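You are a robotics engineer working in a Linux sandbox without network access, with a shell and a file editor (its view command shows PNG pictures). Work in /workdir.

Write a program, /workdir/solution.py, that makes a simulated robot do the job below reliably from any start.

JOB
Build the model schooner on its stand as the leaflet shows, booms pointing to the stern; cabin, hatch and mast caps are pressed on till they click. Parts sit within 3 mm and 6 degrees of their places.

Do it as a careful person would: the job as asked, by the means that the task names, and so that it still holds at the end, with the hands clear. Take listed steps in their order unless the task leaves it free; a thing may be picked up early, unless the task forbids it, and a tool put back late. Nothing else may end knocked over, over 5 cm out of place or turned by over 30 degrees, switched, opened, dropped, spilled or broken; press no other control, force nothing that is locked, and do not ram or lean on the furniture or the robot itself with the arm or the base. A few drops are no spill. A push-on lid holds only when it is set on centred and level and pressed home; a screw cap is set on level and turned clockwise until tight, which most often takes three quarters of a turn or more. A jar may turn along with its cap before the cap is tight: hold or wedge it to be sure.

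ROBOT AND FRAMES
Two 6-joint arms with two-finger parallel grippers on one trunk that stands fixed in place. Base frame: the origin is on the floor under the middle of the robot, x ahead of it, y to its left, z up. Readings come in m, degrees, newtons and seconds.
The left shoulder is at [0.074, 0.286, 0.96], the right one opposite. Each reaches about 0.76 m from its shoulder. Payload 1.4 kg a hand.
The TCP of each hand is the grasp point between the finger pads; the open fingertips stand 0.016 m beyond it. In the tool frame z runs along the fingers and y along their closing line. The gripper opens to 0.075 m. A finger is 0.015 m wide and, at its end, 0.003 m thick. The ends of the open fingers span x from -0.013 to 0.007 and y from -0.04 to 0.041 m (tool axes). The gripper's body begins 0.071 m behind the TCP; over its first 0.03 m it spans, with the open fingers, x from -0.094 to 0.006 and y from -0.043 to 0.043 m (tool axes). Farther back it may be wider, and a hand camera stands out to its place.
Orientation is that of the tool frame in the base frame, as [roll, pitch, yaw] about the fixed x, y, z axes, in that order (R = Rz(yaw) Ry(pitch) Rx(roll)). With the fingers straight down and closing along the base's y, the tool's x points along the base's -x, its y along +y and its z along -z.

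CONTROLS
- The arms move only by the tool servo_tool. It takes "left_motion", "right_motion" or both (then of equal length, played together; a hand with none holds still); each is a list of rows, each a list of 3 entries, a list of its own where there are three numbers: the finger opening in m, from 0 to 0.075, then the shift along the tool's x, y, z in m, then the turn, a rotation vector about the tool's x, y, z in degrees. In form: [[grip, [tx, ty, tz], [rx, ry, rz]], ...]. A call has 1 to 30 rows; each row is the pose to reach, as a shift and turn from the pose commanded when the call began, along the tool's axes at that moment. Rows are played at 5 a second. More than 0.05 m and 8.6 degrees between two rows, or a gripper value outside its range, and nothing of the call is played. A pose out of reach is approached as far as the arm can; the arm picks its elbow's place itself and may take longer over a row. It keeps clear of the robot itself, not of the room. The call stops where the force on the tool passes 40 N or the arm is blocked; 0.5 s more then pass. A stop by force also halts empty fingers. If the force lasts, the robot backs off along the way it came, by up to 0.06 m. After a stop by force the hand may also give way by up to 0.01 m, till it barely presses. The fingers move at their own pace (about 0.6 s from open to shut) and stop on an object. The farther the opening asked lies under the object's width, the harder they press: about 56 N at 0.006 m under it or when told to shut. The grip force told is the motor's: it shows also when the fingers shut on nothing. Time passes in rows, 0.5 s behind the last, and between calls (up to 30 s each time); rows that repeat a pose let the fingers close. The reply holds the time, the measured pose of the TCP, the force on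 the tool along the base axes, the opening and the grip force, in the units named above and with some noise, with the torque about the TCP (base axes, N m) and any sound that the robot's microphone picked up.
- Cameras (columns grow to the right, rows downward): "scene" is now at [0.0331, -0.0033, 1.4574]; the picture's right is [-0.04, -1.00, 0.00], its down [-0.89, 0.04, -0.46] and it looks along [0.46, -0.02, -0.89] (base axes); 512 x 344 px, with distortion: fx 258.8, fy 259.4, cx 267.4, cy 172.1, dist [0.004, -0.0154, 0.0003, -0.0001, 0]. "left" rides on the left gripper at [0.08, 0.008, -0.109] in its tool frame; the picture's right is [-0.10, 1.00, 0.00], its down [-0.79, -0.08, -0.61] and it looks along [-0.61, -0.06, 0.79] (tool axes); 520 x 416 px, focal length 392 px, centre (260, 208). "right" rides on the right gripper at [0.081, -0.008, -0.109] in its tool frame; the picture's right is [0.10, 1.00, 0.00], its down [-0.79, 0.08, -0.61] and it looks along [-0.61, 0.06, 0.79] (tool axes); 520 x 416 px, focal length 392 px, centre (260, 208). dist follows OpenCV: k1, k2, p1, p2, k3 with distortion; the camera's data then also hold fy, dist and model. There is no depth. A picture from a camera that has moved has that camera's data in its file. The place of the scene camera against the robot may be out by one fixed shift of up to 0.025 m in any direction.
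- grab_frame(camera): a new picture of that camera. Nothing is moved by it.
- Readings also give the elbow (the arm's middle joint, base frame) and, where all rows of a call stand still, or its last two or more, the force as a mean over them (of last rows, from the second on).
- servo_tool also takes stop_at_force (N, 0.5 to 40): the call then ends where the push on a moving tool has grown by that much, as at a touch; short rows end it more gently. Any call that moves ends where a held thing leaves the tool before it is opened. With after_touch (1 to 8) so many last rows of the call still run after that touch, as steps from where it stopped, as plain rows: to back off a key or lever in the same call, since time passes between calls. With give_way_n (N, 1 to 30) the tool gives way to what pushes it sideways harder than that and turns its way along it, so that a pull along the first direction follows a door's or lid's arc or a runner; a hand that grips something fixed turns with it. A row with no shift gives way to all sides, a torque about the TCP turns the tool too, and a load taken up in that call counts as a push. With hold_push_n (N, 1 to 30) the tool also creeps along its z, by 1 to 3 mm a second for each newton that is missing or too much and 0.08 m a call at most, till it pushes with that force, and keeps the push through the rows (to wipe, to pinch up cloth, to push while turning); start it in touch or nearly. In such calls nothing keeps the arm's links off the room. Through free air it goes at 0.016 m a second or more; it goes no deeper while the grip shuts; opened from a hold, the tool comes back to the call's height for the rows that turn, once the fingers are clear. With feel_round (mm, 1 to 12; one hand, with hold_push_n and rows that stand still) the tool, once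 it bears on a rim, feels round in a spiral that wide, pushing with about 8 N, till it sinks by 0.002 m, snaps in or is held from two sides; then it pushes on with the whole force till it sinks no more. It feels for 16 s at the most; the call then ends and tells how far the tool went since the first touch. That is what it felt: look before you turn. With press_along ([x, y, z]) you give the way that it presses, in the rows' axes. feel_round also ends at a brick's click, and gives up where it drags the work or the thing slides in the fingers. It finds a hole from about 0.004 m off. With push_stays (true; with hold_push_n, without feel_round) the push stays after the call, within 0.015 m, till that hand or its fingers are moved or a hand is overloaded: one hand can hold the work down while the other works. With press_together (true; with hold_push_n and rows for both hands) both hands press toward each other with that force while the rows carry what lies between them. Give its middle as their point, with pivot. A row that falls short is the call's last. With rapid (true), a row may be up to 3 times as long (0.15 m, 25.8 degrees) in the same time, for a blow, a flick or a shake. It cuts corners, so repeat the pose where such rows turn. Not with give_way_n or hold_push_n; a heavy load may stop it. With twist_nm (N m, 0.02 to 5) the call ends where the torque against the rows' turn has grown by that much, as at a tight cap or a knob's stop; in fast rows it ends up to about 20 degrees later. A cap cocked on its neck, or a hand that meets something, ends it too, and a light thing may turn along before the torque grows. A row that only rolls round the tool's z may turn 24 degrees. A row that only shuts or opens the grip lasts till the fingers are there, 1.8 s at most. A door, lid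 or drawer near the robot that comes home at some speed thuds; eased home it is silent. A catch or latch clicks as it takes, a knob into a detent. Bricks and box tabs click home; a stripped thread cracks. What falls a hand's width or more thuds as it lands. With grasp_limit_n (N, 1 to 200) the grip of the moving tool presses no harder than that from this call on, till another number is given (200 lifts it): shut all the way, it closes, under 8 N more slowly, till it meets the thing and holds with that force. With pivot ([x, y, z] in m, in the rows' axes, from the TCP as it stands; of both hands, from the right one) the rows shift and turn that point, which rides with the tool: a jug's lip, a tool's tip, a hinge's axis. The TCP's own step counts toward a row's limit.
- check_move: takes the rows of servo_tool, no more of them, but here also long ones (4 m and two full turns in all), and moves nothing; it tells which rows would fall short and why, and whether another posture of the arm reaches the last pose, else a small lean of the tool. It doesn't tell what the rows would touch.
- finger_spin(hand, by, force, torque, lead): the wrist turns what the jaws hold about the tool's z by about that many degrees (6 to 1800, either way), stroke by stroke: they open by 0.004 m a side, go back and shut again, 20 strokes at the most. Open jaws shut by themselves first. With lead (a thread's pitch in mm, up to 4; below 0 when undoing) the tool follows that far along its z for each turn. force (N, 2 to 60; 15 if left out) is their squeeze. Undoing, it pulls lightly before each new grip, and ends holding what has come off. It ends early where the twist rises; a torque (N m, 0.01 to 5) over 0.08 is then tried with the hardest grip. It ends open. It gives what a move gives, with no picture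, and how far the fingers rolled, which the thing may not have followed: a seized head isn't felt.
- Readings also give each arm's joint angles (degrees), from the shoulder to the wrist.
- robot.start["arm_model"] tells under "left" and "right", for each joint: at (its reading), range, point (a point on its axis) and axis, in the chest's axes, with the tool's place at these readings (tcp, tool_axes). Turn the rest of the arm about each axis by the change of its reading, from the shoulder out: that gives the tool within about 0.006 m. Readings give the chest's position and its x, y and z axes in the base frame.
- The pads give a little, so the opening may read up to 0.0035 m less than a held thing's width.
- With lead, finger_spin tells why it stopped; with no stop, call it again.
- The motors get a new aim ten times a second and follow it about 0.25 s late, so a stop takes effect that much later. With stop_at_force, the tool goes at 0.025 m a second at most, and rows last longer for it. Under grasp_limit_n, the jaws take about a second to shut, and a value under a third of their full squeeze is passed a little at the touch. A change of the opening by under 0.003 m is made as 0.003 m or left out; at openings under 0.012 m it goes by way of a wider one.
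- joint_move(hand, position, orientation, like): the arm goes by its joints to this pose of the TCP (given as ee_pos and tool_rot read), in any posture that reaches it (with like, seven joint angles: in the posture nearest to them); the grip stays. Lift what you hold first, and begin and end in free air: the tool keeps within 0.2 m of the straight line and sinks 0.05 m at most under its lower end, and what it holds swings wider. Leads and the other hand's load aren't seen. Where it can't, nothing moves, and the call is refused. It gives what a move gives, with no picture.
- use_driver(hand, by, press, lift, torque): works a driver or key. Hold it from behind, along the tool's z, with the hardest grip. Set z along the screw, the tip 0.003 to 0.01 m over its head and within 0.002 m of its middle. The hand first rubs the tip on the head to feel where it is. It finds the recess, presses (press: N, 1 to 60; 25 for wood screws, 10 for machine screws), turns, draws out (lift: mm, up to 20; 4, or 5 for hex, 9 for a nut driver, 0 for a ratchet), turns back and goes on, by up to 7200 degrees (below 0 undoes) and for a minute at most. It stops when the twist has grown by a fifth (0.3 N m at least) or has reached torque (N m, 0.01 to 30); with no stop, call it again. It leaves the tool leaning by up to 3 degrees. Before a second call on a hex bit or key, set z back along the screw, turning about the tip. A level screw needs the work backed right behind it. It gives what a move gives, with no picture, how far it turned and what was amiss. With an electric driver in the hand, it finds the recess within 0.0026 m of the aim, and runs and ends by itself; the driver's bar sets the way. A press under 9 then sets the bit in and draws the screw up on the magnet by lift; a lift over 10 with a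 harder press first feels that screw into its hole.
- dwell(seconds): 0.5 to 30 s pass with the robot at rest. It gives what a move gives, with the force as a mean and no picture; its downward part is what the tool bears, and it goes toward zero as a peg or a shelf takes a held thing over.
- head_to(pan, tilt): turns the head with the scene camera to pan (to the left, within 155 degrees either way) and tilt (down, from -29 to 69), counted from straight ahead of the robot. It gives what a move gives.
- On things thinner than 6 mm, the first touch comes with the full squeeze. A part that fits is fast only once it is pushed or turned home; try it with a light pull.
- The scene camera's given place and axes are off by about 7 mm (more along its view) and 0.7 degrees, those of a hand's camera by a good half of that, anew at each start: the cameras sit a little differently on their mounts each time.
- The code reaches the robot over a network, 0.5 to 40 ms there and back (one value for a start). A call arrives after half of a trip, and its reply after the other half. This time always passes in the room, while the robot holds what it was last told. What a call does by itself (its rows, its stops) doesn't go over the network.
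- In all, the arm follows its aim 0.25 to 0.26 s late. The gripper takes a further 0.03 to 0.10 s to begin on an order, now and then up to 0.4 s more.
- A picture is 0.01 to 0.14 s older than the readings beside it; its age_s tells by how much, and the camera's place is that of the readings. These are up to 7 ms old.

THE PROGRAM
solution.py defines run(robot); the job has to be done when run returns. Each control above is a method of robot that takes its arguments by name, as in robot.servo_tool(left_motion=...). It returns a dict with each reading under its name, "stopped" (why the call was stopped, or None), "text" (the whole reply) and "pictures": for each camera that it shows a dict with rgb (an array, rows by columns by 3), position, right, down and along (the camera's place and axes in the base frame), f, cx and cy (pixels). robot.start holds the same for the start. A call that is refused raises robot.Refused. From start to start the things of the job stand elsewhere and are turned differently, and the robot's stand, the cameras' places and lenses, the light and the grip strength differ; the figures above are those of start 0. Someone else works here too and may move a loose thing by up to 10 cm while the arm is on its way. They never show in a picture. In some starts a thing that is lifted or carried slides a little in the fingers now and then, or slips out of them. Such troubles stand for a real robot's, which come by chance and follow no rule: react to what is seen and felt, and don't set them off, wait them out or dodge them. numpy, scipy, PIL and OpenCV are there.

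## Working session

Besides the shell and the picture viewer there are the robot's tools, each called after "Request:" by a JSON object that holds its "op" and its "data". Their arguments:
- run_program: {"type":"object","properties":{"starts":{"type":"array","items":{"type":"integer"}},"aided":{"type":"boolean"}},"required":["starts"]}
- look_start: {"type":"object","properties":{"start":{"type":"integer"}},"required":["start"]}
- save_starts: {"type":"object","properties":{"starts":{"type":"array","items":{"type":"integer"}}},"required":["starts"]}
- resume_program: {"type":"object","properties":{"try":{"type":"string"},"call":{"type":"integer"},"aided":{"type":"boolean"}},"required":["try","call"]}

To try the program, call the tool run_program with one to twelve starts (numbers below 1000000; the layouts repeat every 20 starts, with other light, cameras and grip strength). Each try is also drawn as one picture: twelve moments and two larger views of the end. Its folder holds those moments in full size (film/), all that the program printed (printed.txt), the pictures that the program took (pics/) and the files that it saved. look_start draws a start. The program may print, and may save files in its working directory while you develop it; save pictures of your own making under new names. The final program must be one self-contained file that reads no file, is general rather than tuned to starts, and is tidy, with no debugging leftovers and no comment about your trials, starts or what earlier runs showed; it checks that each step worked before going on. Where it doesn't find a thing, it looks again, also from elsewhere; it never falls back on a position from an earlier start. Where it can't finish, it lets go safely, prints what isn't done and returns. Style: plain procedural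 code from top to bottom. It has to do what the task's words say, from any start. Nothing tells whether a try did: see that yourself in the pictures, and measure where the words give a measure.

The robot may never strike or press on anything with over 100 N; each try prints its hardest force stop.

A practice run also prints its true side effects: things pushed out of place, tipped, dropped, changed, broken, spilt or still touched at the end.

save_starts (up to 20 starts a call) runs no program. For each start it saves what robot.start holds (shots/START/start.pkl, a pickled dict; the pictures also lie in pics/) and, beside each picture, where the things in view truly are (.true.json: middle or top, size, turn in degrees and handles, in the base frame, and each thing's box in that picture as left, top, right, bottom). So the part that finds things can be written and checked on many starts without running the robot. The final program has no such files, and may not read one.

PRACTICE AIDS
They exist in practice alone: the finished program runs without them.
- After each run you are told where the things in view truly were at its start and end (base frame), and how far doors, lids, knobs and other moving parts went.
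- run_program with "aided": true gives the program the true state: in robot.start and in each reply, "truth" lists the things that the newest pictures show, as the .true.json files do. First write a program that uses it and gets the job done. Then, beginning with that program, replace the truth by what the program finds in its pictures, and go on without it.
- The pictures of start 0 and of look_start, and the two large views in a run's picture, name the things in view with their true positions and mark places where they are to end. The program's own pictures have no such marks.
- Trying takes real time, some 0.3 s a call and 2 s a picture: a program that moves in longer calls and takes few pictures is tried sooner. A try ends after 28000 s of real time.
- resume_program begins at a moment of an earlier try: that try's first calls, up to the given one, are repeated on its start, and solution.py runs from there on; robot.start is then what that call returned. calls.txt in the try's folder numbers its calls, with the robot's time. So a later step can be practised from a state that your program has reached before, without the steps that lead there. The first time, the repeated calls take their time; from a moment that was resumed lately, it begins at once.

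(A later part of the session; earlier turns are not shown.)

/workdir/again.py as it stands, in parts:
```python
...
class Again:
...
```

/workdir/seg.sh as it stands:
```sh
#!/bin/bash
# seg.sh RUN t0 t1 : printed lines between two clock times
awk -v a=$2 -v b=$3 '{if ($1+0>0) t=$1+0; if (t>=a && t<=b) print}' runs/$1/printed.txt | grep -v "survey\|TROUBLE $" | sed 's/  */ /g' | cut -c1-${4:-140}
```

```bash
cd /workdir && cat src/f_motion.py; sed -n 240,250p src/h_plan.py
```

```text
# ---------------------------------------------------------------- moving

RUN_UP = np.array([0.35, 0.6, 0.6, 0.8, 0.9, 0.8]) * DEG
ESCAPES = [(0.04, 0), (0.08, 0), (0.12, 0), (0.16, 0), (0.2, 0), (0, 0.03), (0.04, 0.04), (0, 0.08), (0.1, 0.08)]  # up and back


def leeway(arm, q):
    """How far each joint is from its limit; the wrist also has to stay ahead of the shoulder."""
    reading, upper, lower = q - arm.errors[0], q[..., 1:2], q[..., 1:2] + q[..., 2:3]
    out = UPPER_ARM * np.sin(upper) + FOREARM[0] * np.cos(lower) + FOREARM[2] * np.sin(lower)
    return np.where(out > 0.08, np.minimum(reading - LOWEST, HIGHEST - reading), -1)


def is_cramped(arm, q, margin):
    """Whether the hand comes that near to its own upper arm or to the column under it."""
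    if q[2] + q[3] < 70 * DEG:
        return False
    bodies, column = arm_bodies(arm, q, OPEN), (COLUMN, arm.parent.local @ frame(axes=turn(Z * q[0])))
    return gap(bodies[:3] + bodies[-1:], boxed([([bodies[4], column], 0)]), margin, floor=0) < margin


def reach(arm, tool):
    """The joint angles for this pose of the tool, or None."""
    q = joints_for(arm.parent.local, tool)
    return q if leeway(arm, q).min() > 0 and not is_cramped(arm, q, 0.016) else None


def joints_or_trouble(arm, tool):
    q = reach(arm, tool)
    if q is None:
        raise Trouble("out of the %s arm's reach" % arm.name)
    return q


def tool_at(arm, q):
    return link_poses(arm.parent.local, q)[6]


def load_of(arm):
    return next((thing for thing in world.things if thing.parent is arm), None)


def other_arm(arm):
    return world.arms[OTHER[arm.name]]


def obstacles_for(arm, without=(), other_at=None):
    """All that this arm has to keep clear of, with the other arm where it is or in the given posture."""
    things = [thing for thing in world.things if not any(rides_on(thing, other) for other in (arm, *without))]
    return boxed([(placed(things), 0), (world.fixtures.values(), 0.004), (arm_bodies(other_arm(arm), other_at), 0.025)])


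def boxed(groups):
    """Obstacles from groups of bodies, each group with a distance to keep on top."""
    bodies = [body for group, _ in groups for body in group]
    clouds = [carry(pose, shape.cloud) for shape, pose in bodies]
    return Record(bodies=bodies, clouds=clouds, pads=np.array([pad for group, pad in groups for _ in group]),
                  low=np.array([cloud.min(0) for cloud in clouds]), high=np.array([cloud.max(0) for cloud in clouds]))


def gap(bodies, obstacles, enough=0.05, floor=TABLE, hopeless=-3 * MM):
    """The least distance of these bodies from the table and the obstacles, up to what is enough."""
    least = enough
    for shape, pose in bodies:
        corners = carry(pose, shape.corners)
        low, high = corners.min(0), corners.max(0)
        least = min(least, low[2] - floor)
        apart = np.maximum(obstacles.low - high, low - obstacles.high).max(1) - obstacles.pads
        for k in np.flatnonzero(apart < least):
            if least < hopeless:
                return least
            (other, other_pose), cloud, pad = obstacles.bodies[k], obstacles.clouds[k], obstacles.pads[k]
            near = cloud[(np.maximum(low - cloud, cloud - high) < max(least, 0) + pad).all(1)]
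            if len(near):
                least = min(least, clearance(shape, (near - pose[:3, 3]) @ pose[:3, :3]).min() - pad)
            least = min(least, clearance(other, carry(inverse(other_pose) @ pose, shape.cloud)).min() - pad)
    return least


def moving_bodies(arm, q, opening=None):
    """The bodies of the arm and of its load at these joint angles."""
    bodies = arm_bodies(arm, q, opening)
    return bodies + [(thing.shape, bodies[2][1] @ thing.local) for thing in world.things if thing.parent is arm]


def span(one, two):
    return lengths((one - two) * LEVERS)


def within_limits(arm, q):
    return np.clip(q, LOWEST + arm.errors[0] + DEG, HIGHEST + arm.errors[0] - DEG)


def tightened(corners, is_free):
    """The way with its needless corners left out and the others drawn in."""
    rest, corners = corners[1:], corners[:1]
    while rest:
        skip = next((n for n in range(len(rest) - 1, 0, -1) if is_free(corners[-1], rest[n])), 0)
        corners, rest = corners + [rest[skip]], rest[skip + 1:]
    for share, k in itertools.product((0.6, 0.35, 0.2), range(1, len(corners) - 1)):
        before, corner, after = corners[k - 1:k + 2]
        chord = before + (after - before) * span(before, corner) / (span(before, corner) + span(corner, after))
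        nearer = corner + share * (chord - corner)
        if is_free(before, nearer) and is_free(nearer, after):
            corners[k] = nearer
    return corners


def find_way(arm, goal):
    """Corner postures of a free way to the goal, or None: two trees of postures grow from its ends till they meet."""
    obstacles, start, opening = obstacles_for(arm), arm.q, max(arm.opening, arm.width)
    limits = np.minimum(np.minimum(leeway(arm, start), leeway(arm, goal)), 0) - 1e-9
    ends = [(gap(moving_bodies(arm, end, opening), obstacles, hopeless=-1) - 2 * MM, end) for end in (start, goal)]

    def advance(a, b, margin):
        done, last = 0.0, a
        while done < span(a, b):
            q = a + (b - a) * done / span(a, b)
            needed = min(margin, *(room + 8 * margin * span(q, end) for room, end in ends))
            spare = gap(moving_bodies(arm, q, opening), obstacles, needed + 0.04, hopeless=needed) - needed
            if spare < 0 or (leeway(arm, q) < limits).any() or (span(q, start) > 0.03 and is_cramped(arm, q, 0.012)):
                return last
            done, last = done + 0.6 * spare + 0.005, q
        return b

    def grow(tree, toward, margin):
        branch = tree[span(np.array([branch[-1] for branch in tree]), toward).argmin()]
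        tip = advance(branch[-1], toward, margin)
        if tip is toward or span(tip, branch[-1]) > 0.01:
            tree.append(branch + [tip if tip is toward else 0.8 * tip + 0.2 * branch[-1]])
        return tip is toward

    for margin, rounds in ((0.022, 80), (0.013, 200), (0.005, 500)):
        trees = [[start]], [[goal]]
        for k in range(rounds):
            near, far = trees[k % 2], trees[1 - k % 2]
            if k < 19:
                tool, (up, back) = tool_at(arm, near[0][0]), ESCAPES[(k - 1) // 2]
                aim = joints_for(arm.parent.local, shifted(tool, Z * up - tool[:3, 2] * back))
            else:
                tip = near[world.random.integers(len(near))][-1]
                aim = tip + world.random.uniform() * (PARKED - tip) * (0, 1, 1, 0.5, 0.5, 0) * (k % 3 > 0)
                aim = aim + world.random.normal(size=6) * world.random.uniform(0.02, 0.16) / np.sqrt(LEVERS)
            count = len(near)
            if k:
                grow(near, within_limits(arm, aim), margin)
            if (len(near) > count or not k) and grow(far, near[-1][-1], margin):
                if margin < 0.01: log("  hard way", margin, k)  #D
                return tightened(trees[0][-1] + trees[1][-1][-2::-1], lambda a, b: advance(a, b, margin) is b)
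    log("no way", [round(room * 1000) for room, _ in ends], start / DEG, goal / DEG)  #D
    return None


def note_sound(arm, heard):
    """A snap tells that the part at the hand has clicked home, a pop that it has come off again."""
    parts = [thing for thing in world.things if thing.name in CLICKING and thing.socket]
    for sound in re.findall("click|snap|pop", str(heard)) if parts else ():
        min(parts, key=lambda part: norm(middle_of(part) - pose_of(arm)[:3, 3])).clicked = sound != "pop"


def send(arm, aims):
    """Plays these poses, given as the robot reads them, as rows."""
    for first in range(0, len(aims), 30):
        rows = [inverse(arm.command) @ aim for aim in aims[first:first + 30]]
        rows = [[arm.opening, row[:3, 3].tolist(), (turn_of(row[:3, :3]) / DEG).tolist()] for row in rows]
        reply = note_reply(world.robot.servo_tool(**{arm.name + "_motion": rows}))
        arm.command = aims[first:first + 30][-1]
        note_sound(arm, reply.get("heard"))
        if reply.get("heard"): log("  heard", reply["heard"])  #D
        if "out of reach" in reply["text"]:
            log("  short row", arm.q / DEG)  #D
            arm.synced = False
        if reply["stopped"]:
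            for each in world.arms.values():
                each.command, each.synced = read_tool(reply, each.name), False
            for load in filter(None, map(load_of, world.arms.values())) if "left the tool" in reply["stopped"] else ():
                load.pinched = np.inf
            raise Trouble("the %s arm was stopped: %s" % (arm.name, reply["stopped"]))


def aim_for(arm, q, push):
    """What to ask of the joints so that they rest at q: ahead of it by their friction, by the load and by a push of the tool."""
    effects, torques = joint_effects(q)
    load, point = load_of(arm), Z * 0.016
    if load:
        point, push = carry(load.local, load.shape.centre), push + Z * sum(solid.weight for solid in load.shape.solids)
    extra = effects.T @ np.concatenate([push, np.cross(tool_at(arm, q)[:3, :3] @ point, push)])
    lead = np.where(arm.forward, 1, -1) * (FRICTION[0] + FRICTION[1] * abs(torques)) + arm.trim
    lead += extra * (1 / STIFFNESS + np.maximum(arm.errors[1], 0) * (norm(push) > 4))
    return np.clip(q - (arm.errors * error_terms(arm, q)).sum(0) + lead, LOWEST, HIGHEST)


def play(arm, path, pushes=(0, 0, 0)):
    """Follows a path of true joint angles, with a push for all of it or for each posture."""
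    aims, last, asked = [], arm.q, joints_for(SHOULDERS[arm.name], arm.command)
    for q, push in zip(path, np.broadcast_to(pushes, (len(path), 3))):
        back = np.where(arm.forward, last - q, q - last) * LEVERS
        arm.forward, last = arm.forward ^ (back > 0.45 * MM), np.where((back < 0) | (back > 0.45 * MM), q, last)
        aim = aim_for(arm, q, push)
        step = joint_effects(aim)[0] @ (aim - asked)
        count = math.ceil(max(norm(step[:3]) / 0.042, norm(step[3:]) / (7.2 * DEG), 1))
        aims += [link_poses(SHOULDERS[arm.name], each)[6] for each in np.linspace(asked, aim, count + 1)[1:]]
        asked = aim
    send(arm, aims)


def note_trim(arm, q):
    """Learns from where a slow move through free air has ended how the aim has to be trimmed."""
    arm.trim = np.clip(arm.trim + (q - arm.q) / (1.4 + 0.6 * arm.trims), -3 * DEG, 3 * DEG)
    arm.trims = min(arm.trims + 1, 3)


def sync(arm):
    """Makes the robot's commanded pose known again, by a move of the joints to where the arm is."""
    aim = link_poses(SHOULDERS[arm.name], aim_for(arm, arm.q, np.zeros(3)))[6]
    angles = Rotation.from_matrix(aim[:3, :3]).as_euler("xyz", degrees=True)
    try:
        note_reply(world.robot.joint_move(hand=arm.name, position=aim[:3, 3].tolist(), orientation=angles.tolist()))
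        arm.command, arm.synced = aim, True
    except world.robot.Refused:
        log("  sync refused")  #D
        arm.synced = False


def travel(arm, goal, alone=False):
    """Goes to a posture by a free way; unless it has to manage alone, the other arm is parked if it is in the way."""
    other = other_arm(arm)
    alone, bodies = alone or load_of(other) or is_parked(other), boxed([(arm_bodies(other), 0.025)])
    if not alone and goal is not PARKED and min(gap(moving_bodies(arm, q), bodies, floor=0) for q in np.linspace(goal, arm.q, 5)[:-1]) < 0.02:
        park(other)
    arm.trim, arm.trims = np.zeros(6), 0
    if not arm.synced:
        sync(arm)
    corners, path = find_way(arm, goal), []
    if not corners and not alone and not is_parked(other):
        travel(other, PARKED, True)
        corners = find_way(arm, goal)
    if not corners:
        raise Trouble("no free way for the %s arm" % arm.name)
    for a, b in zip(corners, corners[1:]):
        tools = [tool_at(arm, q) for q in np.linspace(a, b, 6)]
        steps = [step_between(one, two) for one, two in zip(tools, tools[1:])]
        count = math.ceil(5 * max(max(norm(step[:3]) / 0.035, norm(step[3:]) / (6 * DEG)) for step in steps) + 1e-6)
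        path += [*np.linspace(a, b, count + 1)[1:], b]
    play(arm, path)
    if span(arm.q, goal) > 0.012:
        play(arm, [goal] * 3)
    if span(arm.q, goal) > 0.03:
        arm.synced = False
        raise Trouble("the %s arm didn't get where it was sent" % arm.name)


def is_parked(arm):
    return abs(arm.q - PARKED).max() < 5 * DEG


def park(arm):
    if not is_parked(arm):
        travel(arm, PARKED)


def glide(arm, goal, pace=0.01, push=(0, 0, 0)):
    """Moves the tool straight to the goal, by that far a row. Returns the joint angles that it should end with."""
    start = pose_of(arm)
    step = step_between(start, goal)
    count = math.ceil(max(norm(step[:3]) / pace, norm(step[3:]) / (4 * DEG), 1))
    path = [joints_for(arm.parent.local, nudged(start, step * min(1, k / count))) for k in range(1, count + 2)]
    play(arm, path, push)
    return path[-1]


def run_in(arm, goal, back):
    """Comes to the goal from a little way back, so that each joint always runs in from the same side."""
    q = joints_or_trouble(arm, goal)
    run = joints_for(arm.parent.local, shifted(goal, back)) - q
    run = np.maximum(abs(run), RUN_UP) * np.where(run > -0.02 * DEG, 1, -1)
    run *= min(1, *((leeway(arm, q) + 3 * DEG) / abs(run)), 5 * DEG / abs(run).max())
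    play(arm, [q + run * share for share in (0.7, 1, 1, 0.6, 0.3, 0.15, 0.06, 0, 0)])
    note_trim(arm, q)


def set_opening(arm, opening):
    arm.opening = opening
    send(arm, [arm.command] * 2)


# ---------------------------------------------------------------- choosing where to look from

def view_postures(arm, target, distance, count, tilt):
    """Postures in which the camera looks past the fingertips at the target, from about that distance."""
    mount = arm.camera.local
    for _ in range(count):
        yaw, pitch, roll, far, up, side = world.random.uniform(-1, 1, 6)
        axes = turn(Z * yaw * np.pi) @ turn(Y * (pitch + 0.3) * -tilt * DEG) @ turn(X * roll * tilt * 0.7 * DEG) @ DOWN
        sight = mount[:3, :3] @ unit((0.12 * side, -0.2 + 0.1 * up, 1))
        q = reach(arm, frame(target - axes @ (mount[:3, 3] + sight * distance * (1 + 0.12 * far)), axes))
        if q is not None and leeway(arm, q).min() > 3 * DEG:
            yield q


def view_from(arm, q, without=()):
    """What the arm's camera would have before it in this posture."""
    blockers = placed(thing for thing in world.things if not rides_on(thing, arm) and thing not in without)
    own = moving_bodies(arm, q, OPEN)
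    return Record(pose=own[2][1] @ arm.camera.local, focal=392, centre=np.array([260, 208]), size=np.array([520, 416]),
                  blockers=blockers + own[:3] + own[8:] + arm_bodies(other_arm(arm)))


def first_free(arm, postures, avoid=()):
    """The first of these postures that leaves the open hand plenty of room, or None."""
    obstacles = [obstacles_for(arm, other_at=None if load_of(other_arm(arm)) else PARKED), boxed([([PLATFORM, *avoid], 0.02)])]
    return next((q for q in postures if all(gap(moving_bodies(arm, q, OPEN), each) > 0.018 for each in obstacles)), None)


def best_view(arm, things, target, distance, earlier=(), avoid=()):
    """A free posture from which the things show well near the target, from another side than the earlier places, or None."""
    scored = []
    for q in itertools.islice(view_postures(arm, target, distance, 2000, 65), 100):
        amounts = []
        for thing in things:
            view, pose = view_from(arm, q, [thing]), pose_of(thing)
            edges = visible_edges(thing.shape, pose, view)
            amounts.append(edges.weights @ np.exp(-lengths(carry(pose, thing.shape.points[edges.index]) - target) / 0.06))
        sight = view.pose[:3, 3] - target
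        fresh = min([1] + [0.1 + norm(np.cross(unit(sight), unit(place - target))) for place in earlier])
        fresh *= 1 + (len(things) > 1 and in_sight(view_from(arm, q), target[None])[0])
        scored.append((np.prod(amounts) ** (1 / len(things)) * fresh / norm(sight) / (1 + 0.3 * span(q, arm.q)), len(scored), q))
    return first_free(arm, [q for score, _, q in sorted(scored, reverse=True) if score > 0], avoid)


def go_to_see(things, target, distance, earlier=(), avoid=(), arms=None):
    """Brings the camera of an empty hand to where it shows these things. Returns that arm, or None."""
    arms = arms or sorted(world.arms.values(), key=lambda arm: norm(arm.parent.local[:3, 3] - target))
    for factor, arm in itertools.product((1, 1.35, 1.8), arms):
        posture = None if load_of(arm) else best_view(arm, things, target, distance * factor, earlier, avoid)
        if posture is not None:
            arm.opening = OPEN
            travel(arm, posture)
            return arm
    return None


    """Whether a thing lying there is in the way of the ship, or too near it to be picked up."""
    margin = share * (0.014 if name in PLANKS else 0.04)
    return apart((SHAPES[name], pose), (yard_of(name), site), margin) < margin


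def room_map(bodies):
    """For each cell of the map, how far it is outside of the ground that these bodies cover, or less than nothing."""
    covered = np.zeros(MAP.size[::-1], np.uint8)
    for shape, pose in bodies:
        paint(covered, MAP, carry(pose, shape.corners), 1)
    return (cv2.distanceTransform(1 - covered, cv2.DIST_L2, 5) - cv2.distanceTransform(covered, cv2.DIST_L2, 5)) * MAP.pitch
```

```bash
cd /workdir && cat again.py; cat devlog.py; cat build.sh
```

```text
"""again.py RUNDIR [program] : replays a try's replies and pictures into a program (exact if the program is the same)"""
import sys,pickle,json,glob,os,numpy as np,cv2
class Again:
    class Refused(Exception):pass
    def __init__(s,d):
        s.L=pickle.load(open(d+'/log.pkl','rb'));s.start=s.L[0]['reply'];s.k=0
        s.P=sorted((f for f in glob.glob(d+'/pics/*.png') if not os.path.basename(f).startswith('000')),key=lambda f:int(os.path.basename(f).split('_')[0]));s.p=0;s.off=0
    def __getattr__(s,name):
        def call(**kw):
            s.k+=1
            if s.k>=len(s.L): raise KeyboardInterrupt
            l=s.L[s.k]
            if l['call']!=name: print('DIVERGED',s.k,name,l['call']);raise KeyboardInterrupt
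            r=dict(l['reply'])
            if name=='grab_frame':
                while kw['camera'] not in s.P[s.p]: s.p+=1
                f=s.P[s.p];s.p+=1;j=json.load(open(f[:-3]+'json'));j['rgb']=cv2.imread(f)[...,::-1].copy();r['pictures']={kw['camera']:j}
            return r
        return call
if __name__=='__main__':
    d=os.path.abspath('runs/'+sys.argv[1]);f=os.path.abspath(sys.argv[2]) if sys.argv[2:] else d+'/solution.py'
    g={};exec(compile(open(f).read(),f,'exec'),g);g['SAVE']=False;os.chdir('/tmp')
    import cProfile;cProfile.run('g["run"](Again(d))','/tmp/prof')


import pickle as _pickle, time as _time, traceback as _tb
TRUE = {'model stand':'stand','model cask':'cask','model bowsprit':'bowsprit','model cabin':'cabin','cargo hatch':'hatch','model mast':'mast','large gaff sail':'large gaff','small gaff sail':'small gaff','jib sail':'jib','model helm':'helm','black keel':'keel','red hull plank':'red plank','white hull plank':'white plank','yellow hull plank':'yellow plank','blue hull plank':'blue plank','model deck':'deck','mast cap':'cap'}
def log(*a): print('%4.0f' % getattr(world.robot, 'clock', 0), *a)
def _truth(thing, pool=None):
    c = middle_of(thing)
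    return min((t for t in (world.robot.truth if pool is None else pool) if TRUE.get(t['name']) == thing.name), key=lambda t: norm(np.array(t['centre']) - c), default=None)
def _err(thing, pool=None):
    t = _truth(thing, pool)
    return [] if t is None else ['err', ((np.array(t['centre']) - middle_of(thing)) * 1000).round().astype(int)]
def _shot(what, thing, view, n=None, extra=()):
    world.robot.shots.append(dict(n=n or world.robot.pics, what=what, thing=thing.name if thing else '', rgb=cv2.imencode('.jpg', view.rgb, [1, 92])[1], pose=view.pose if extra else pose_of(view.camera), focal=view.focal, centre=view.centre,
        things=[(t.name, pose_of(t), t is thing) for t in world.things] + list(extra), arms={h: (a.parent.local, a.q, a.width) for h, a in world.arms.items()}, hand=getattr(view.camera.parent, 'name', 'scene')))
def say(what, thing, view, *more):
    out = []
    for t in dict.fromkeys(t for t in (thing, *more) if t):
        f = view.fits.get(t)
        out.append(t.name[:6] + (' %s%.2f/%.2f/%.0f s%.0f' % ('' if f.good else 'BAD ', f.support, f.score, f.count, f.surprise) if f else ' unseen'))
    bad = [t.name[:6] for t, f in view.fits.items() if not f.good and t is not thing]
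    log('  #%d' % view.number, what, *out, 'n%d' % len(view.fits), *(['bad', *bad] if bad else []), *(_err(thing) if thing else []))
    _shot(what, thing, view, view.number)
def say_fits(name, pose, fits, views):
    log('  inspect', name, pose[:3, 3] * 1000, *['#%d' % v.number for v in views], *['%s %.2f/%.2f/%.0f' % (f.name, f.support, f.score, f.merit) for f in fits[:1] + [f for f in fits if norm(step_between(f.pose, fits[0].pose)[3:]) > .5 or f.name != fits[0].name][:1]])
    for v in views: _shot('inspect ' + name, None, v, v.number, [(f.name, f.pose, True) for f in fits[:1]] or [(name, pose, True)])
def report_things():
    pool = list(world.robot.seen.values())
    out = [(t.name[:6], *_err(t, pool)[1:]) for t in world.things if t.name not in ('tray', 'leaflet') and t not in world.fitted.values()]
    log('THINGS missing', [n for n in SHAPES if is_missing(n)], 'off', *[o for o in out if len(o) < 2 or norm(o[1]) > 3.5])
def dump_world(name):
    _pickle.dump(dict(things=[(t.name, pose_of(t), t.socket and (t.socket.local, t.socket.depth)) for t in world.things], fixtures={k: (s.corners, p) for k, (s, p) in world.fixtures.items()},
        arms={h: (a.parent.local, a.errors, a.camera.local) for h, a in world.arms.items()}, truth=list(getattr(world.robot, 'seen', {}).values())), open(name, 'wb'))
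def report_seat(thing, place):
    t = _truth(thing)
    e = min((step_between(pose_of(place) @ s, pose_of(thing)) for s in spins_of(thing.name)), key=lambda s: norm(s[3:]))
    log('  seat', thing.name, e * (1000, 1000, 1000, 57, 57, 57), *(['true', (np.array(t['centre']) - carry(pose_of(place), thing.shape.centre)) * 1000, 'yaw', round(wrap(t['yaw'] * DEG - heading(pose_of(place)[:3, 0])) / DEG), 'tilt', t['tilt']] if t else []))
_make_view = make_view
def make_view(picture):
    v = _make_view(picture); v.number = getattr(world.robot, 'pics', 0) if hasattr(world, 'robot') else 0
    return v
class _Log:
    def __init__(self, robot):
        self._robot, self.start, self.Refused, self.log = robot, robot.start, robot.Refused, []
        self.clock = 0; self.pics = 0; self.truth = []; self.shots = []; self.seen = {}; self.t0 = _time.time()
        self.log.append(dict(call='start', reply=robot.start))
    def __getattr__(self, name):
        def call(**kw):
            if LIMIT and self.clock > LIMIT: raise KeyboardInterrupt
            reply = getattr(self._robot, name)(**kw)
            self.clock = reply.get('clock', self.clock)
            if name == 'grab_frame':
                self.pics += 1; self.truth = reply.get('truth') or []
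                for t in self.truth: self.seen[t['name'], tuple(np.round(np.array(t['centre'][:2]) / .03)) if TRUE.get(t['name']) in ROUND else 0] = t
            small = {k: v for k, v in reply.items() if k != 'pictures'}
            self.log.append(dict(call=name, kw=kw, reply=small, pic=self.pics, command={h: a.command.copy() for h, a in getattr(world, 'arms', {}).items()}))
            return reply
        return call
SAVE = True
class _Pickler(_pickle.Pickler):
    def persistent_id(self, o):
        return 'Record' if o is Record else 'robot' if o is world.robot else 'PLATFORM' if o is PLATFORM else next((k for k, v in SHAPES.items() if v is o), None)
def save_state(name):
    try: _Pickler(open(name, 'wb')).dump(vars(world))
    except Exception as e: print('no state', e)
_persist = persist
def persist(step, *a):
    global TRIES
    easy = a and a[0] not in PLANKS and 'mast' not in a[0]
    TRIES = 10 if easy else 14
    if a and SAVE: save_state('state_%s_%d.pkl' % (a[0].replace(' ', '_'), len(world.robot.log) - 1))
    try: return _persist(step, *a)
    except Trouble:
        if not easy: raise
        log('SKIPPED', *a)
_run = run
def run(robot):
    np.set_printoptions(precision=1, suppress=True, linewidth=200)
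    lg = _Log(robot)
    try: _run(lg)
    except KeyboardInterrupt: print('LIMIT')
    except Exception: print('CRASH', _tb.format_exc()[-1500:])
    _pickle.dump(lg.log, open('log.pkl', 'wb')); _pickle.dump(lg.shots, open('shots.pkl', 'wb'))
    print('END clock', lg.clock, 'pics', lg.pics, 'calls', len(lg.log), 'real', round(_time.time() - lg.t0), 'cpu', round(_time.process_time()), 'fitted', len(world.fitted))
    print('.' * 2000)
#!/bin/bash
# build.sh dev [sim-time limit] | build.sh final
cd /workdir
if [ "$1" = final ]; then cat src/*.py | grep -v '#D$' > solution.py
else (cat src/*.py devlog.py; echo "LIMIT = ${2:-0}") > solution.py; fi
python -m py_compile solution.py && wc -l solution.py
```

```bash
cd /workdir && export OMP_NUM_THREADS=1 OPENBLAS_NUM_THREADS=1; cat > upto.py <<'E'
"""upto.py RUNDIR t1 t2 ..: replays and saves the world just before the first call after each sim time -> v/st_<start>_<t>.pkl"""
import sys,os
from again import Again
d=os.path.abspath('runs/'+sys.argv[1]);f=d+'/solution.py';T=[float(x) for x in sys.argv[2:]]
g={};exec(compile(open(f).read(),f,'exec'),g);g['SAVE']=False;os.chdir('/tmp')
old=g['log']
def log(*a):
    old(*a)
    if g['world'].robot.clock>=T[0]:
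        g['save_state']('/workdir/v/st_%s_%d.pkl'%(sys.argv[1][-3:],T.pop(0)))
        if not T: sys.stdout.flush();os._exit(0)
g['log']=log
g['run'](Again(d))
E
(python upto.py 018_start217 1626.5 > v/up217.txt 2>&1 &) ; grep -n "Trouble\|FITTED\|slipped\|adjust" runs/018_start215/printed.txt | sed -n 14,80p | cut -c1-170
```

```text
198:Trouble: there is no way to move the white plank
241: 696 FITTED white plank
265: 750   slipped stand None 0.89 1.0 [-0.  -0.4  0.  -0.  -0.   0.1]
268: 750 FITTED yellow plank
294: 820   slipped stand None 0.65 0.72 [ 0.4  0.9 -0.   0.   0.   0.1]
302: 828 FITTED blue plank
328: 885   slipped stand None 0.74 0.81 [-0.6 -0.5 -0.   0.  -0.   0. ]
332: 885 FITTED deck
377: 973 FITTED cabin
389:1014   slipped stand None 0.89 0.98 [ 0.8 -0.  -0.  -0.  -0.   0.5]
393:1017   slipped stand None 0.9 0.96 [-0. -0.  0. -0. -0. -0.]
407:1033   slipped stand None 0.9 0.96 [ 0.5  0.1 -0.   0.   0.   0.4]
411:1033 FITTED hatch
461:1156   slipped helm None 0.7 0.91 [-0.3 -0.   0.2  0.1  0.1  2.1]
464:1156 FITTED helm
476:Trouble: the bowsprit hasn't got to its place
478:1206   slipped bowsprit None 0.33 0.79 [12.9 -9.1  0.   0.   0.1 20. ]
481:1212   slipped bowsprit None 0.39 0.76 [ 5.1 -4.3 -0.1 -0.1  0.1  6.4]
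490:1245   slipped bowsprit None 0.48 0.68 [-2.   0.5  4.1  0.1  5.3  0. ]
509:1262 FITTED bowsprit
527:1312   slipped cask None 0.78 0.93 [-0.8 -0.  -0.4 -0.1 -1.3 -0.2]
535:1320 FITTED port cask
561:1381   slipped cask None 0.61 0.78 [-1.  -0.  -1.7 -0.  -2.4 -0.1]
565:Trouble: out of the right arm's reach
609:1477   slipped cask None 0.71 1.03 [-0.2 -0.1  0.3  0.2  2.2 -0.2]
614:1484   slipped cask None 0.81 0.96 [-0.   0.1 -0.2 -0.3 -0.4 -6.8]
618:1484 FITTED starboard cask
643:1536 FITTED main mast
646:1550   slipped mast None 1.04 1.14 [0.  0.  0.2 0.1 0.3 3.6]
667:1592   slipped mast None 1.04 1.12 [ 0.1  0.1 -0.  -0.3 -0.4  3.1]
670:1592 FITTED foremast
682:1634   slipped large gaff None 0.78 0.85 [-0.3  0.4  0.9 -0.   0.9  0.9]
687:1639   slipped large gaff None 0.74 0.82 [ 2.  -0.1  0.7 -0.1 -0.9 -0.7]
706:1659 FITTED large gaff
709:1673   slipped small gaff None 0.73 0.81 [-0.1  0.   0.6  0.2 -0.2 -0.3]
715:1692   slipped stand None 0.66 0.86 [ 7.8 -1.2  0.   0.  -0.  -4.8]
741:1723 FITTED small gaff
764:1782   slipped jib None 0.68 0.89 [-0.4 -0.1 -0.9  0.2  0.   0.2]
765:1782   slipped small gaff None 0.8 1.01 [ 0.  -0.1 -0.  -1.1 -0.1  9.9]
777:1806   slipped jib None 0.69 0.91 [ 0.1 -0.1 -1.   0.3  0.3  0.1]
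778:1806   slipped stand None 0.55 0.7 [ 0.5  1.  -0.   0.1 -0.   0.6]
786:1819   slipped mast None 0.81 1.01 [-0.1 -0.   0.   0.4 -0.7  0. ]
787:1819   slipped mast None 0.72 1.02 [-0.1  0.1 -0.  -0.7 -1.5 -0. ]
788:1819   slipped jib None 0.72 0.96 [-0.5 -0.1 -0.9  0.3  0.1  0.1]
796:1833   slipped mast None 0.93 1.02 [-0.   0.2 -0.  -1.8 -0.3 -0.1]
800:1845   slipped mast None 0.59 0.81 [-0.  -0.1 -0.   1.4 -0.2  0.1]
816:1865   slipped mast None 0.44 0.8 [ 0.2 -0.2  0.1  1.8  2.1  0.1]
817:1865   slipped large gaff None 0.66 1.04 [-0.   0.  -0.  -0.1 -1.2  3.6]
818:1865   slipped small gaff None 0.65 0.79 [ 0.  -0.   0.   0.3  0.8 -9.3]
825:1876   slipped mast None 0.66 1.0 [-0.1  0.  -0.  -0.2 -1.2 -0. ]
839:1900   slipped stand None 0.73 0.81 [-1.1  0.6  0.  -0.   0.  -0.2]
840:1900   slipped small gaff None 0.73 0.8 [-0.   0.  -0.  -0.  -0.4  1.6]
845:1908   slipped mast None 0.63 0.75 [-0.1 -0.  -0.  -0.4 -1.5 -0. ]
849:1908 FITTED jib
856:1933   slipped large gaff None 0.26 1.0 [  0.   -0.1   0.   -2.2   0.4 -10. ]
857:1933   slipped small gaff None 0.91 1.0 [ 0.  -0.   0.   0.   0.4  1.7]
864:1948   slipped mast None 0.73 0.89 [-0.   0.1  0.  -0.8 -0.5 -0.1]
878:1959   slipped stand None 0.64 0.76 [-0.3 -0.6 -0.  -0.   0.   0.2]
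893:1977 FITTED main cap
912:2020   slipped small gaff None 0.58 0.88 [-0.  -0.   0.  -0.9  0.4 -0.6]
913:2020   slipped mast None 0.7 0.94 [ 0.   0.1  0.  -1.1 -0.  -0.1]
924:2038   slipped stand None 0.75 0.83 [-1.  -0.9  0.   0.   0.  -0.6]
926:2038   slipped cap None 0.74 0.97 [ 0.1 -0.   2.  -0.6  0.4  4.1]
929:2038 FITTED fore cap
962:Trouble: the bowsprit doesn't go there as it is held
969:2214   slipped bowsprit None 0.7 0.9 [-0.2 -0.  -0.3  0.4 -6.3  0.3]
1002:2289   slipped stand None 0.78 0.93 [-0.8 -0.2  0.  -0.  -0.  -1.4]
```

```bash
cd /workdir && ./seg.sh 018_start215 1240 1263 200; echo ...; ./seg.sh 018_start215 2038 2330 180
```

```text
1245 slipped bowsprit None 0.48 0.68 [-2. 0.5 4.1 0.1 5.3 0. ]
1245 #222 right bowspr 0.43/0.68/89 s1 deck 0.58/0.70/158 s2 n17 err [ 4 10 4]
1245 seen [ 0.7 -1.5 -2.6]
1248 run in 0.6 7.5
1248 #223 right bowspr 0.49/0.75/97 s2 deck 0.63/0.82/164 s1 n17 err [ 4 10 4]
1248 #224 left bowspr 0.49/0.82/49 s0 deck unseen n6 err [ 4 10 4]
1248 seen [-1.1 0.9 7.6]
1251 run in 0.1 8.2
1251 #225 right bowspr 0.44/0.68/99 s1 deck 0.64/0.82/164 s1 n17 err [4 9 4]
1251 #226 left bowspr 0.46/0.79/49 s0 deck unseen n6 err [4 9 4]
1251 seen [-0.5 0.3 7.9]
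1256 peck 0 0 [ 0.8 -0.2 -6.7]
1256 #227 right bowspr 0.50/0.73/81 s0 deck 0.60/0.74/149 s1 n17 err [4 9 4]
1256 #228 left bowspr 0.43/0.76/49 s1 deck unseen n6 bad large err [4 9 4]
1256 seen [ 0.6 -0. -6.9]
1258 down 0 [-0.1 -0.4 -0.6]
1262 #229 check bowspr 0.41/0.72/130 s6 deck 0.66/0.87/143 s0 n17 err [ 6 10 4]
1262 #230 check bowspr 0.38/0.74/102 s9 deck 0.75/0.98/61 s2 n5 err [6 9 4]
1262 seat bowsprit [ 0.4 0.3 0.2 -0.1 -0.1 -2.8] true [5. 9.8 3.8] yaw -1 tilt 90
1262 FITTED bowsprit
1262 cask right legs 1 value 3.6 width 13.7 tilt 29 to [494.7 3.6 837.6]
...
2038 slipped stand None 0.75 0.83 [-1. -0.9 0. 0. 0. -0.6]
2038 #390 check cap 0.28/0.58/48 s0 mast BAD 0.15/0.18/95 s7 n9 bad cabin mast
2038 slipped cap None 0.74 0.97 [ 0.1 -0. 2. -0.6 0.4 4.1]
2038 #391 check cap 0.69/0.97/45 s4 mast unseen n8
2038 seat cap [ 0.1 -0.1 2.1 1. 0.7 4.1]
2038 FITTED fore cap
2042 #392 ship deck 0.77/1.04/149 s2 n19 bad bowspr err [ 0 11 0]
2051 #393 ship deck 0.69/0.89/108 s1 n18 bad bowspr err [ 0 10 0]
2056 #394 check bowspr BAD 0.10/0.18/120 s7 deck 0.58/0.69/35 s2 n10 bad blue p yellow err [ 52 -38 -94]
2059 #395 check bowspr BAD 0.11/0.24/131 s4 deck 0.67/0.79/53 s0 n12 bad white err [ 52 -38 -94]
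2059 seat bowsprit [ 0.8 1.1 1.1 1.1 -1. -2.9] true [ 51.8 -36.6 -93.6] yaw -128 tilt 90
2068 #396 check small 0.62/0.93/175 s1 mast 0.92/1.04/12 s2 n14 err [-1 11 0]
2074 #397 check small 0.50/0.76/159 s2 mast 0.74/1.03/48 s6 n15 bad bowspr err [-1 11 0]
2074 seat small gaff [ 0.2 -0.3 0.4 -0.6 0.3 -5.1] true [ 2. 10. 0.3] yaw -4 tilt 4
2082 #398 confirm bowspr BAD 0.18/0.48/106 s19 n18 bad keel err [ 52 -38 -94]
2088 #399 confirm bowspr BAD 0.11/0.12/104 s7 n16 bad yellow err [ 52 -38 -94]
2132 inspect bowsprit [ 532.3 -122.9 746. ] #404 #405 bowsprit 0.52/0.87/63 bowsprit 0.48/0.82/50
2132 THINGS missing [] off ('stand', array([-1, 10, 0])) ('small ', array([-1, 11, 0])) ('bowspr', array([ 1, 11, 0]))
2132 bowsprit right legs 3 value 27.5 width 68.0 tilt 8 to [ 358.8 -319.8 769.7]
2145 #406 hover bowspr 0.71/1.06/149 s0 n3 err [ 1 11 0]
2148 #407 hover bowspr 0.70/1.04/149 s0 n3 err [ 1 11 0]
2151 grip miss [ 0.2 -0. -0.6]
2152 width 66.7 of 68.0 moved [-1.5 -0.2 -1.9]
2153 #408 lifted bowspr 0.66/0.99/133 s4 n3 err [ 1 10 1]
2161 #409 over bowspr 0.66/0.99/133 s0 n2 err [ 3 11 1]
2165 put [-1.1 0.1 0.2 0.2 0.4 0.1]
2169 #410 put down bowspr 0.59/0.95/149 s1 n2 err [ 3 10 0]
2169 bowsprit right legs 2 lean value 19.0 width 68.0 tilt 44 to [ 397.9 -188.1 767.3]
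2174 #411 hover bowspr 0.59/0.94/144 s8 n2 err [ 3 11 1]
2177 #412 hover bowspr 0.58/0.93/145 s1 n2 err [ 3 11 1]
2180 grip miss [-0.4 0.5 -0.6]
2181 width 66.7 of 68.0 moved [0.5 1.3 0.6]
2183 #413 lifted bowspr 0.69/1.04/109 s31 n2 err [ 3 10 -1]
2192 #414 over bowspr 0.56/0.79/111 s22 tray 0.53/0.86/72 s0 n4 err [1 9 0]
Trouble: the bowsprit doesn't go there as it is held
2192 bowsprit right legs 3 lean value 18.7 width 68.0 tilt 51 to [ 397.6 -188.1 767.3]
2201 #415 over bowspr 0.51/0.58/110 s9 tray 0.54/0.83/100 s2 n7 err [ 1 11 0]
2204 hard way 0.005 10
2211 #416 left bowspr 0.54/0.67/21 s3 tray 0.70/1.00/236 s0 n3 err [ 2 10 0]
2211 seen [ 0.2 -0.8 9.5]
2214 slipped bowsprit None 0.7 0.9 [-0.2 -0. -0.3 0.4 -6.3 0.3]
2214 #417 left bowspr 0.76/0.90/22 s2 tray 0.68/1.00/236 s0 n3 err [ 2 10 -1]
2214 seen [ 0.2 -2.4 10.1]
2217 run in 0.3 5.9
2217 #418 left bowspr 0.60/0.74/22 s0 tray 0.68/0.99/231 s0 n3 err [ 2 11 -1]
2217 #419 right bowspr 0.69/0.82/132 s8 tray 0.56/0.85/79 s2 n5 bad white err [ 2 11 -1]
2217 seen [-0.6 -0.3 6.1]
2220 run in 0.5 5.5
2220 #420 left bowspr 0.67/0.72/23 s0 tray 0.68/0.97/232 s0 n3 err [ 2 10 -1]
2220 #421 right bowspr 0.69/0.89/130 s3 tray 0.56/0.86/96 s0 n5 bad white err [ 2 10 -1]
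2220 seen [-0.1 0.3 5.5]
2223 peck 0 0 [-1.3 -2.5 -0.7]
2225 peck 0 2.5 [ 0.4 -0.8 -7.2]
2225 #422 left bowspr 0.58/0.75/18 s1 tray 0.69/1.00/216 s0 n3 err [ 2 10 -1]
2225 #423 right bowspr 0.72/0.90/116 s5 tray 0.56/0.84/90 s3 n4 bad white err [ 2 10 -1]
2225 seen [ 0.1 -1.3 -6.7]
2226 down 0 [-0.3 -0.9 -0.6]
2230 bowsprit right legs 2 value 10.8 width 10.1 tilt 4 to [ 472.8 -320.5 773.1]
2244 #424 hover bowspr 0.81/1.16/88 s1 n2 err [ 2 10 -1]
2246 #425 hover bowspr 0.78/1.13/88 s1 n2 err [ 2 10 -1]
2249 grip miss [ 0.1 -0.8 -0.7]
2250 width 8.9 of 10.1 moved [-0.4 0.9 0.6]
2252 #426 lifted bowspr 0.69/1.00/75 s1 n2 err [ 2 10 0]
2257 #427 over bowspr 0.64/0.94/75 s1 n2 err [ 4 11 -1]
2261 put [-0.1 0.5 -0.1 0.1 0.3 0.1]
2265 #428 put down bowspr 0.65/1.00/88 s0 n2 err [ 4 10 0]
2265 bowsprit right legs 1 value 5.4 width 9.5 tilt 43 to [473.5 -36.8 837.8]
2268 #429 hover bowspr 0.73/1.05/71 s2 n2 err [ 3 11 0]
2271 #430 hover bowspr 0.69/1.02/68 s1 n2 err [ 3 10 0]
2274 grip miss [0.9 0.6 0.4]
2275 width 8.7 of 9.5 moved [-0.6 -0.6 -0.1]
2276 #431 lifted bowspr 0.55/0.80/37 s0 n2 err [ 3 11 0]
2281 #432 over bowspr 0.69/0.96/32 s1 deck 0.39/0.52/46 s21 n8 bad jib blue p white cask err [ 1 10 0]
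2289 slipped stand None 0.78 0.93 [-0.8 -0.2 0. -0. -0. -1.4]
2289 slipped mast None 0.82 0.91 [-0.1 0. 0. -0.4 -0.8 -0. ]
2289 #433 left bowspr 0.75/0.91/88 s1 deck 0.73/0.92/79 s1 n12 bad blue p yellow err [ 1 10 -1]
2289 seen [0.1 8.2 9.8]
2293 #434 left bowspr 0.60/0.77/94 s1 deck 0.83/1.07/120 s0 n19 err [ 1 10 -1]
2293 seen [ 0.3 6.8 10. ]
2297 run in 2.9 8.1
2299 run in 0.7 6.0
2299 slipped large gaff None 0.77 0.88 [-0. -0. 0. -0. -0.2 -1.2]
2299 #435 left bowspr 0.61/0.82/105 s13 deck 0.73/0.97/132 s15 n19 err [ 0 10 -1]
2299 #436 right bowspr 0.79/1.05/31 s1 deck BAD 0.17/0.25/13 s5 n7 bad jib deck blue p white err [ 0 10 -1]
2299 seen [0.5 4.3 6.7]
2304 run in 0.7 5.8
2306 run in 0.9 6.6
2306 slipped stand None 0.71 0.88 [-2.8 0.1 0. -0. -0. -1.5]
2306 #437 left bowspr 0.49/0.69/111 s4 deck 0.80/1.04/122 s3 n19 err [ 0 10 0]
2306 #438 right bowspr 0.82/1.04/33 s0 deck 0.36/0.46/31 s4 n7 bad jib blue p yellow white err [ 0 10 0]
2306 seen [-0.4 5.3 6.2]
2311 run in 1.4 5.7
2314 run in 0.7 6.5
2314 slipped mast None 0.78 0.86 [-0. -0.1 0. 0.9 -0. 0.1]
2314 #439 left bowspr 0.61/0.83/102 s5 deck 0.73/0.98/126 s18 n19 err [ 0 11 -1]
2314 #440 right bowspr 0.81/1.07/31 s0 deck BAD 0.23/0.32/15 s2 n8 bad deck blue p white err [ 0 11 -1]
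2314 seen [-0.3 4.2 7.2]
2319 peck 0 0 [ 0.3 5.5 -0.5]
2321 peck 0 2.5 [ 0.6 5.3 -1.3]
2321 slipped stand None 0.83 0.88 [-0.7 0.1 -0. 0.2 -0.1 -1.1]
2321 slipped mast None 0.5 0.95 [ 0. 0.2 -0. -1.8 0.1 -0.2]
2321 #441 left bowspr 0.71/0.97/104 s2 deck 0.72/0.95/132 s3 n19 err [ 0 11 0]
2321 #442 right bowspr 0.73/0.98/37 s0 deck BAD 0.32/0.41/33 s11 n8 bad deck blue p white err [ 0 11 0]
2321 seen [-0.1 7.5 0.3]
2328 run in 2.2 5.3
2330 run in 0.3 7.8
```

```bash
cd /workdir && ./seg.sh 018_start215 1156 1245 200; grep -n "inspect bowsp" runs/018_start215/printed.txt | cut -c1-200
```

```text
1156 #209 check helm 0.28/0.42/26 s0 deck 0.69/0.94/105 s2 n8 bad yellow err [-1 11 -1]
1156 slipped helm None 0.7 0.91 [-0.3 -0. 0.2 0.1 0.1 2.1]
1156 #210 check helm 0.65/0.91/50 s6 deck 0.77/1.02/87 s0 n10 err [-1 10 -1]
1156 seat helm [ 0.1 0.5 0.2 -0.4 -0.1 0.8] true [-0.8 11. -0.9] yaw 0 tilt 0
1156 FITTED helm
1156 bowsprit right legs 2 value 11.8 width 9.5 tilt 33 to [395.5 101.5 749.1]
1168 #211 hover bowspr 0.53/0.84/73 s6 n5 err [ 1 12 0]
1170 #212 hover bowspr 0.57/0.87/71 s4 n5 err [ 1 12 0]
1173 grip miss [ 0.4 -0.6 1.5]
1176 grip miss [-1.9 -0.3 -3.1]
1178 grip miss [ 0.2 -0.2 2.4]
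1179 width 8.0 of 9.5 moved [ 0.3 0.3 -1.3]
1181 #213 lifted bowspr 0.54/0.82/54 s8 n3 bad tray err [ 1 12 1]
1188 #214 over bowspr 0.58/0.88/54 s3 n7 err [ 0 10 0]
1192 put [ 0.2 -0.2 -0.4 -0.1 0. 0.1]
1196 #215 put down bowspr BAD 0.06/0.20/72 s0 n8 err [ 4 2 -1]
Trouble: the bowsprit hasn't got to its place
1206 slipped bowsprit None 0.33 0.79 [12.9 -9.1 0. 0. 0.1 20. ]
1206 #216 confirm bowspr 0.47/0.79/137 s6 n8 err [-2 7 -1]
1206 bowsprit left legs 1 value 5.1 width 9.5 tilt 23 to [470.8 -37.7 837.7]
1212 slipped bowsprit None 0.39 0.76 [ 5.1 -4.3 -0.1 -0.1 0.1 6.4]
1212 #217 hover bowspr 0.39/0.76/103 s6 n6 err [-5 11 -1]
1215 #218 hover bowspr 0.39/0.76/103 s11 n6 err [-4 10 -1]
1218 grip miss [ 0.4 0. -0.4]
1219 width 8.9 of 9.5 moved [-0.7 1.1 -1. ]
1221 #219 lifted bowspr 0.47/0.74/52 s35 n6 err [-4 9 0]
1231 #220 over bowspr 0.40/0.72/55 s3 deck unseen n6 err [ 5 10 0]
1239 #221 right bowspr 0.26/0.56/81 s5 deck 0.52/0.67/120 s1 n11 bad keel err [ 5 10 1]
1239 seen [ 0.3 -1.5 1.9]
1245 slipped bowsprit None 0.48 0.68 [-2. 0.5 4.1 0.1 5.3 0. ]
1245 #222 right bowspr 0.43/0.68/89 s1 deck 0.58/0.70/158 s2 n17 err [ 4 10 4]
1245 seen [ 0.7 -1.5 -2.6]
43: 237   inspect bowsprit [ 619.2 -165.2  749.2] #32 #33 bowsprit 0.71/1.04/76 bowsprit 0.32/0.62/24
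944:2132   inspect bowsprit [ 532.3 -122.9  746. ] #404 #405 bowsprit 0.52/0.87/63 bowsprit 0.48/0.82/50
```

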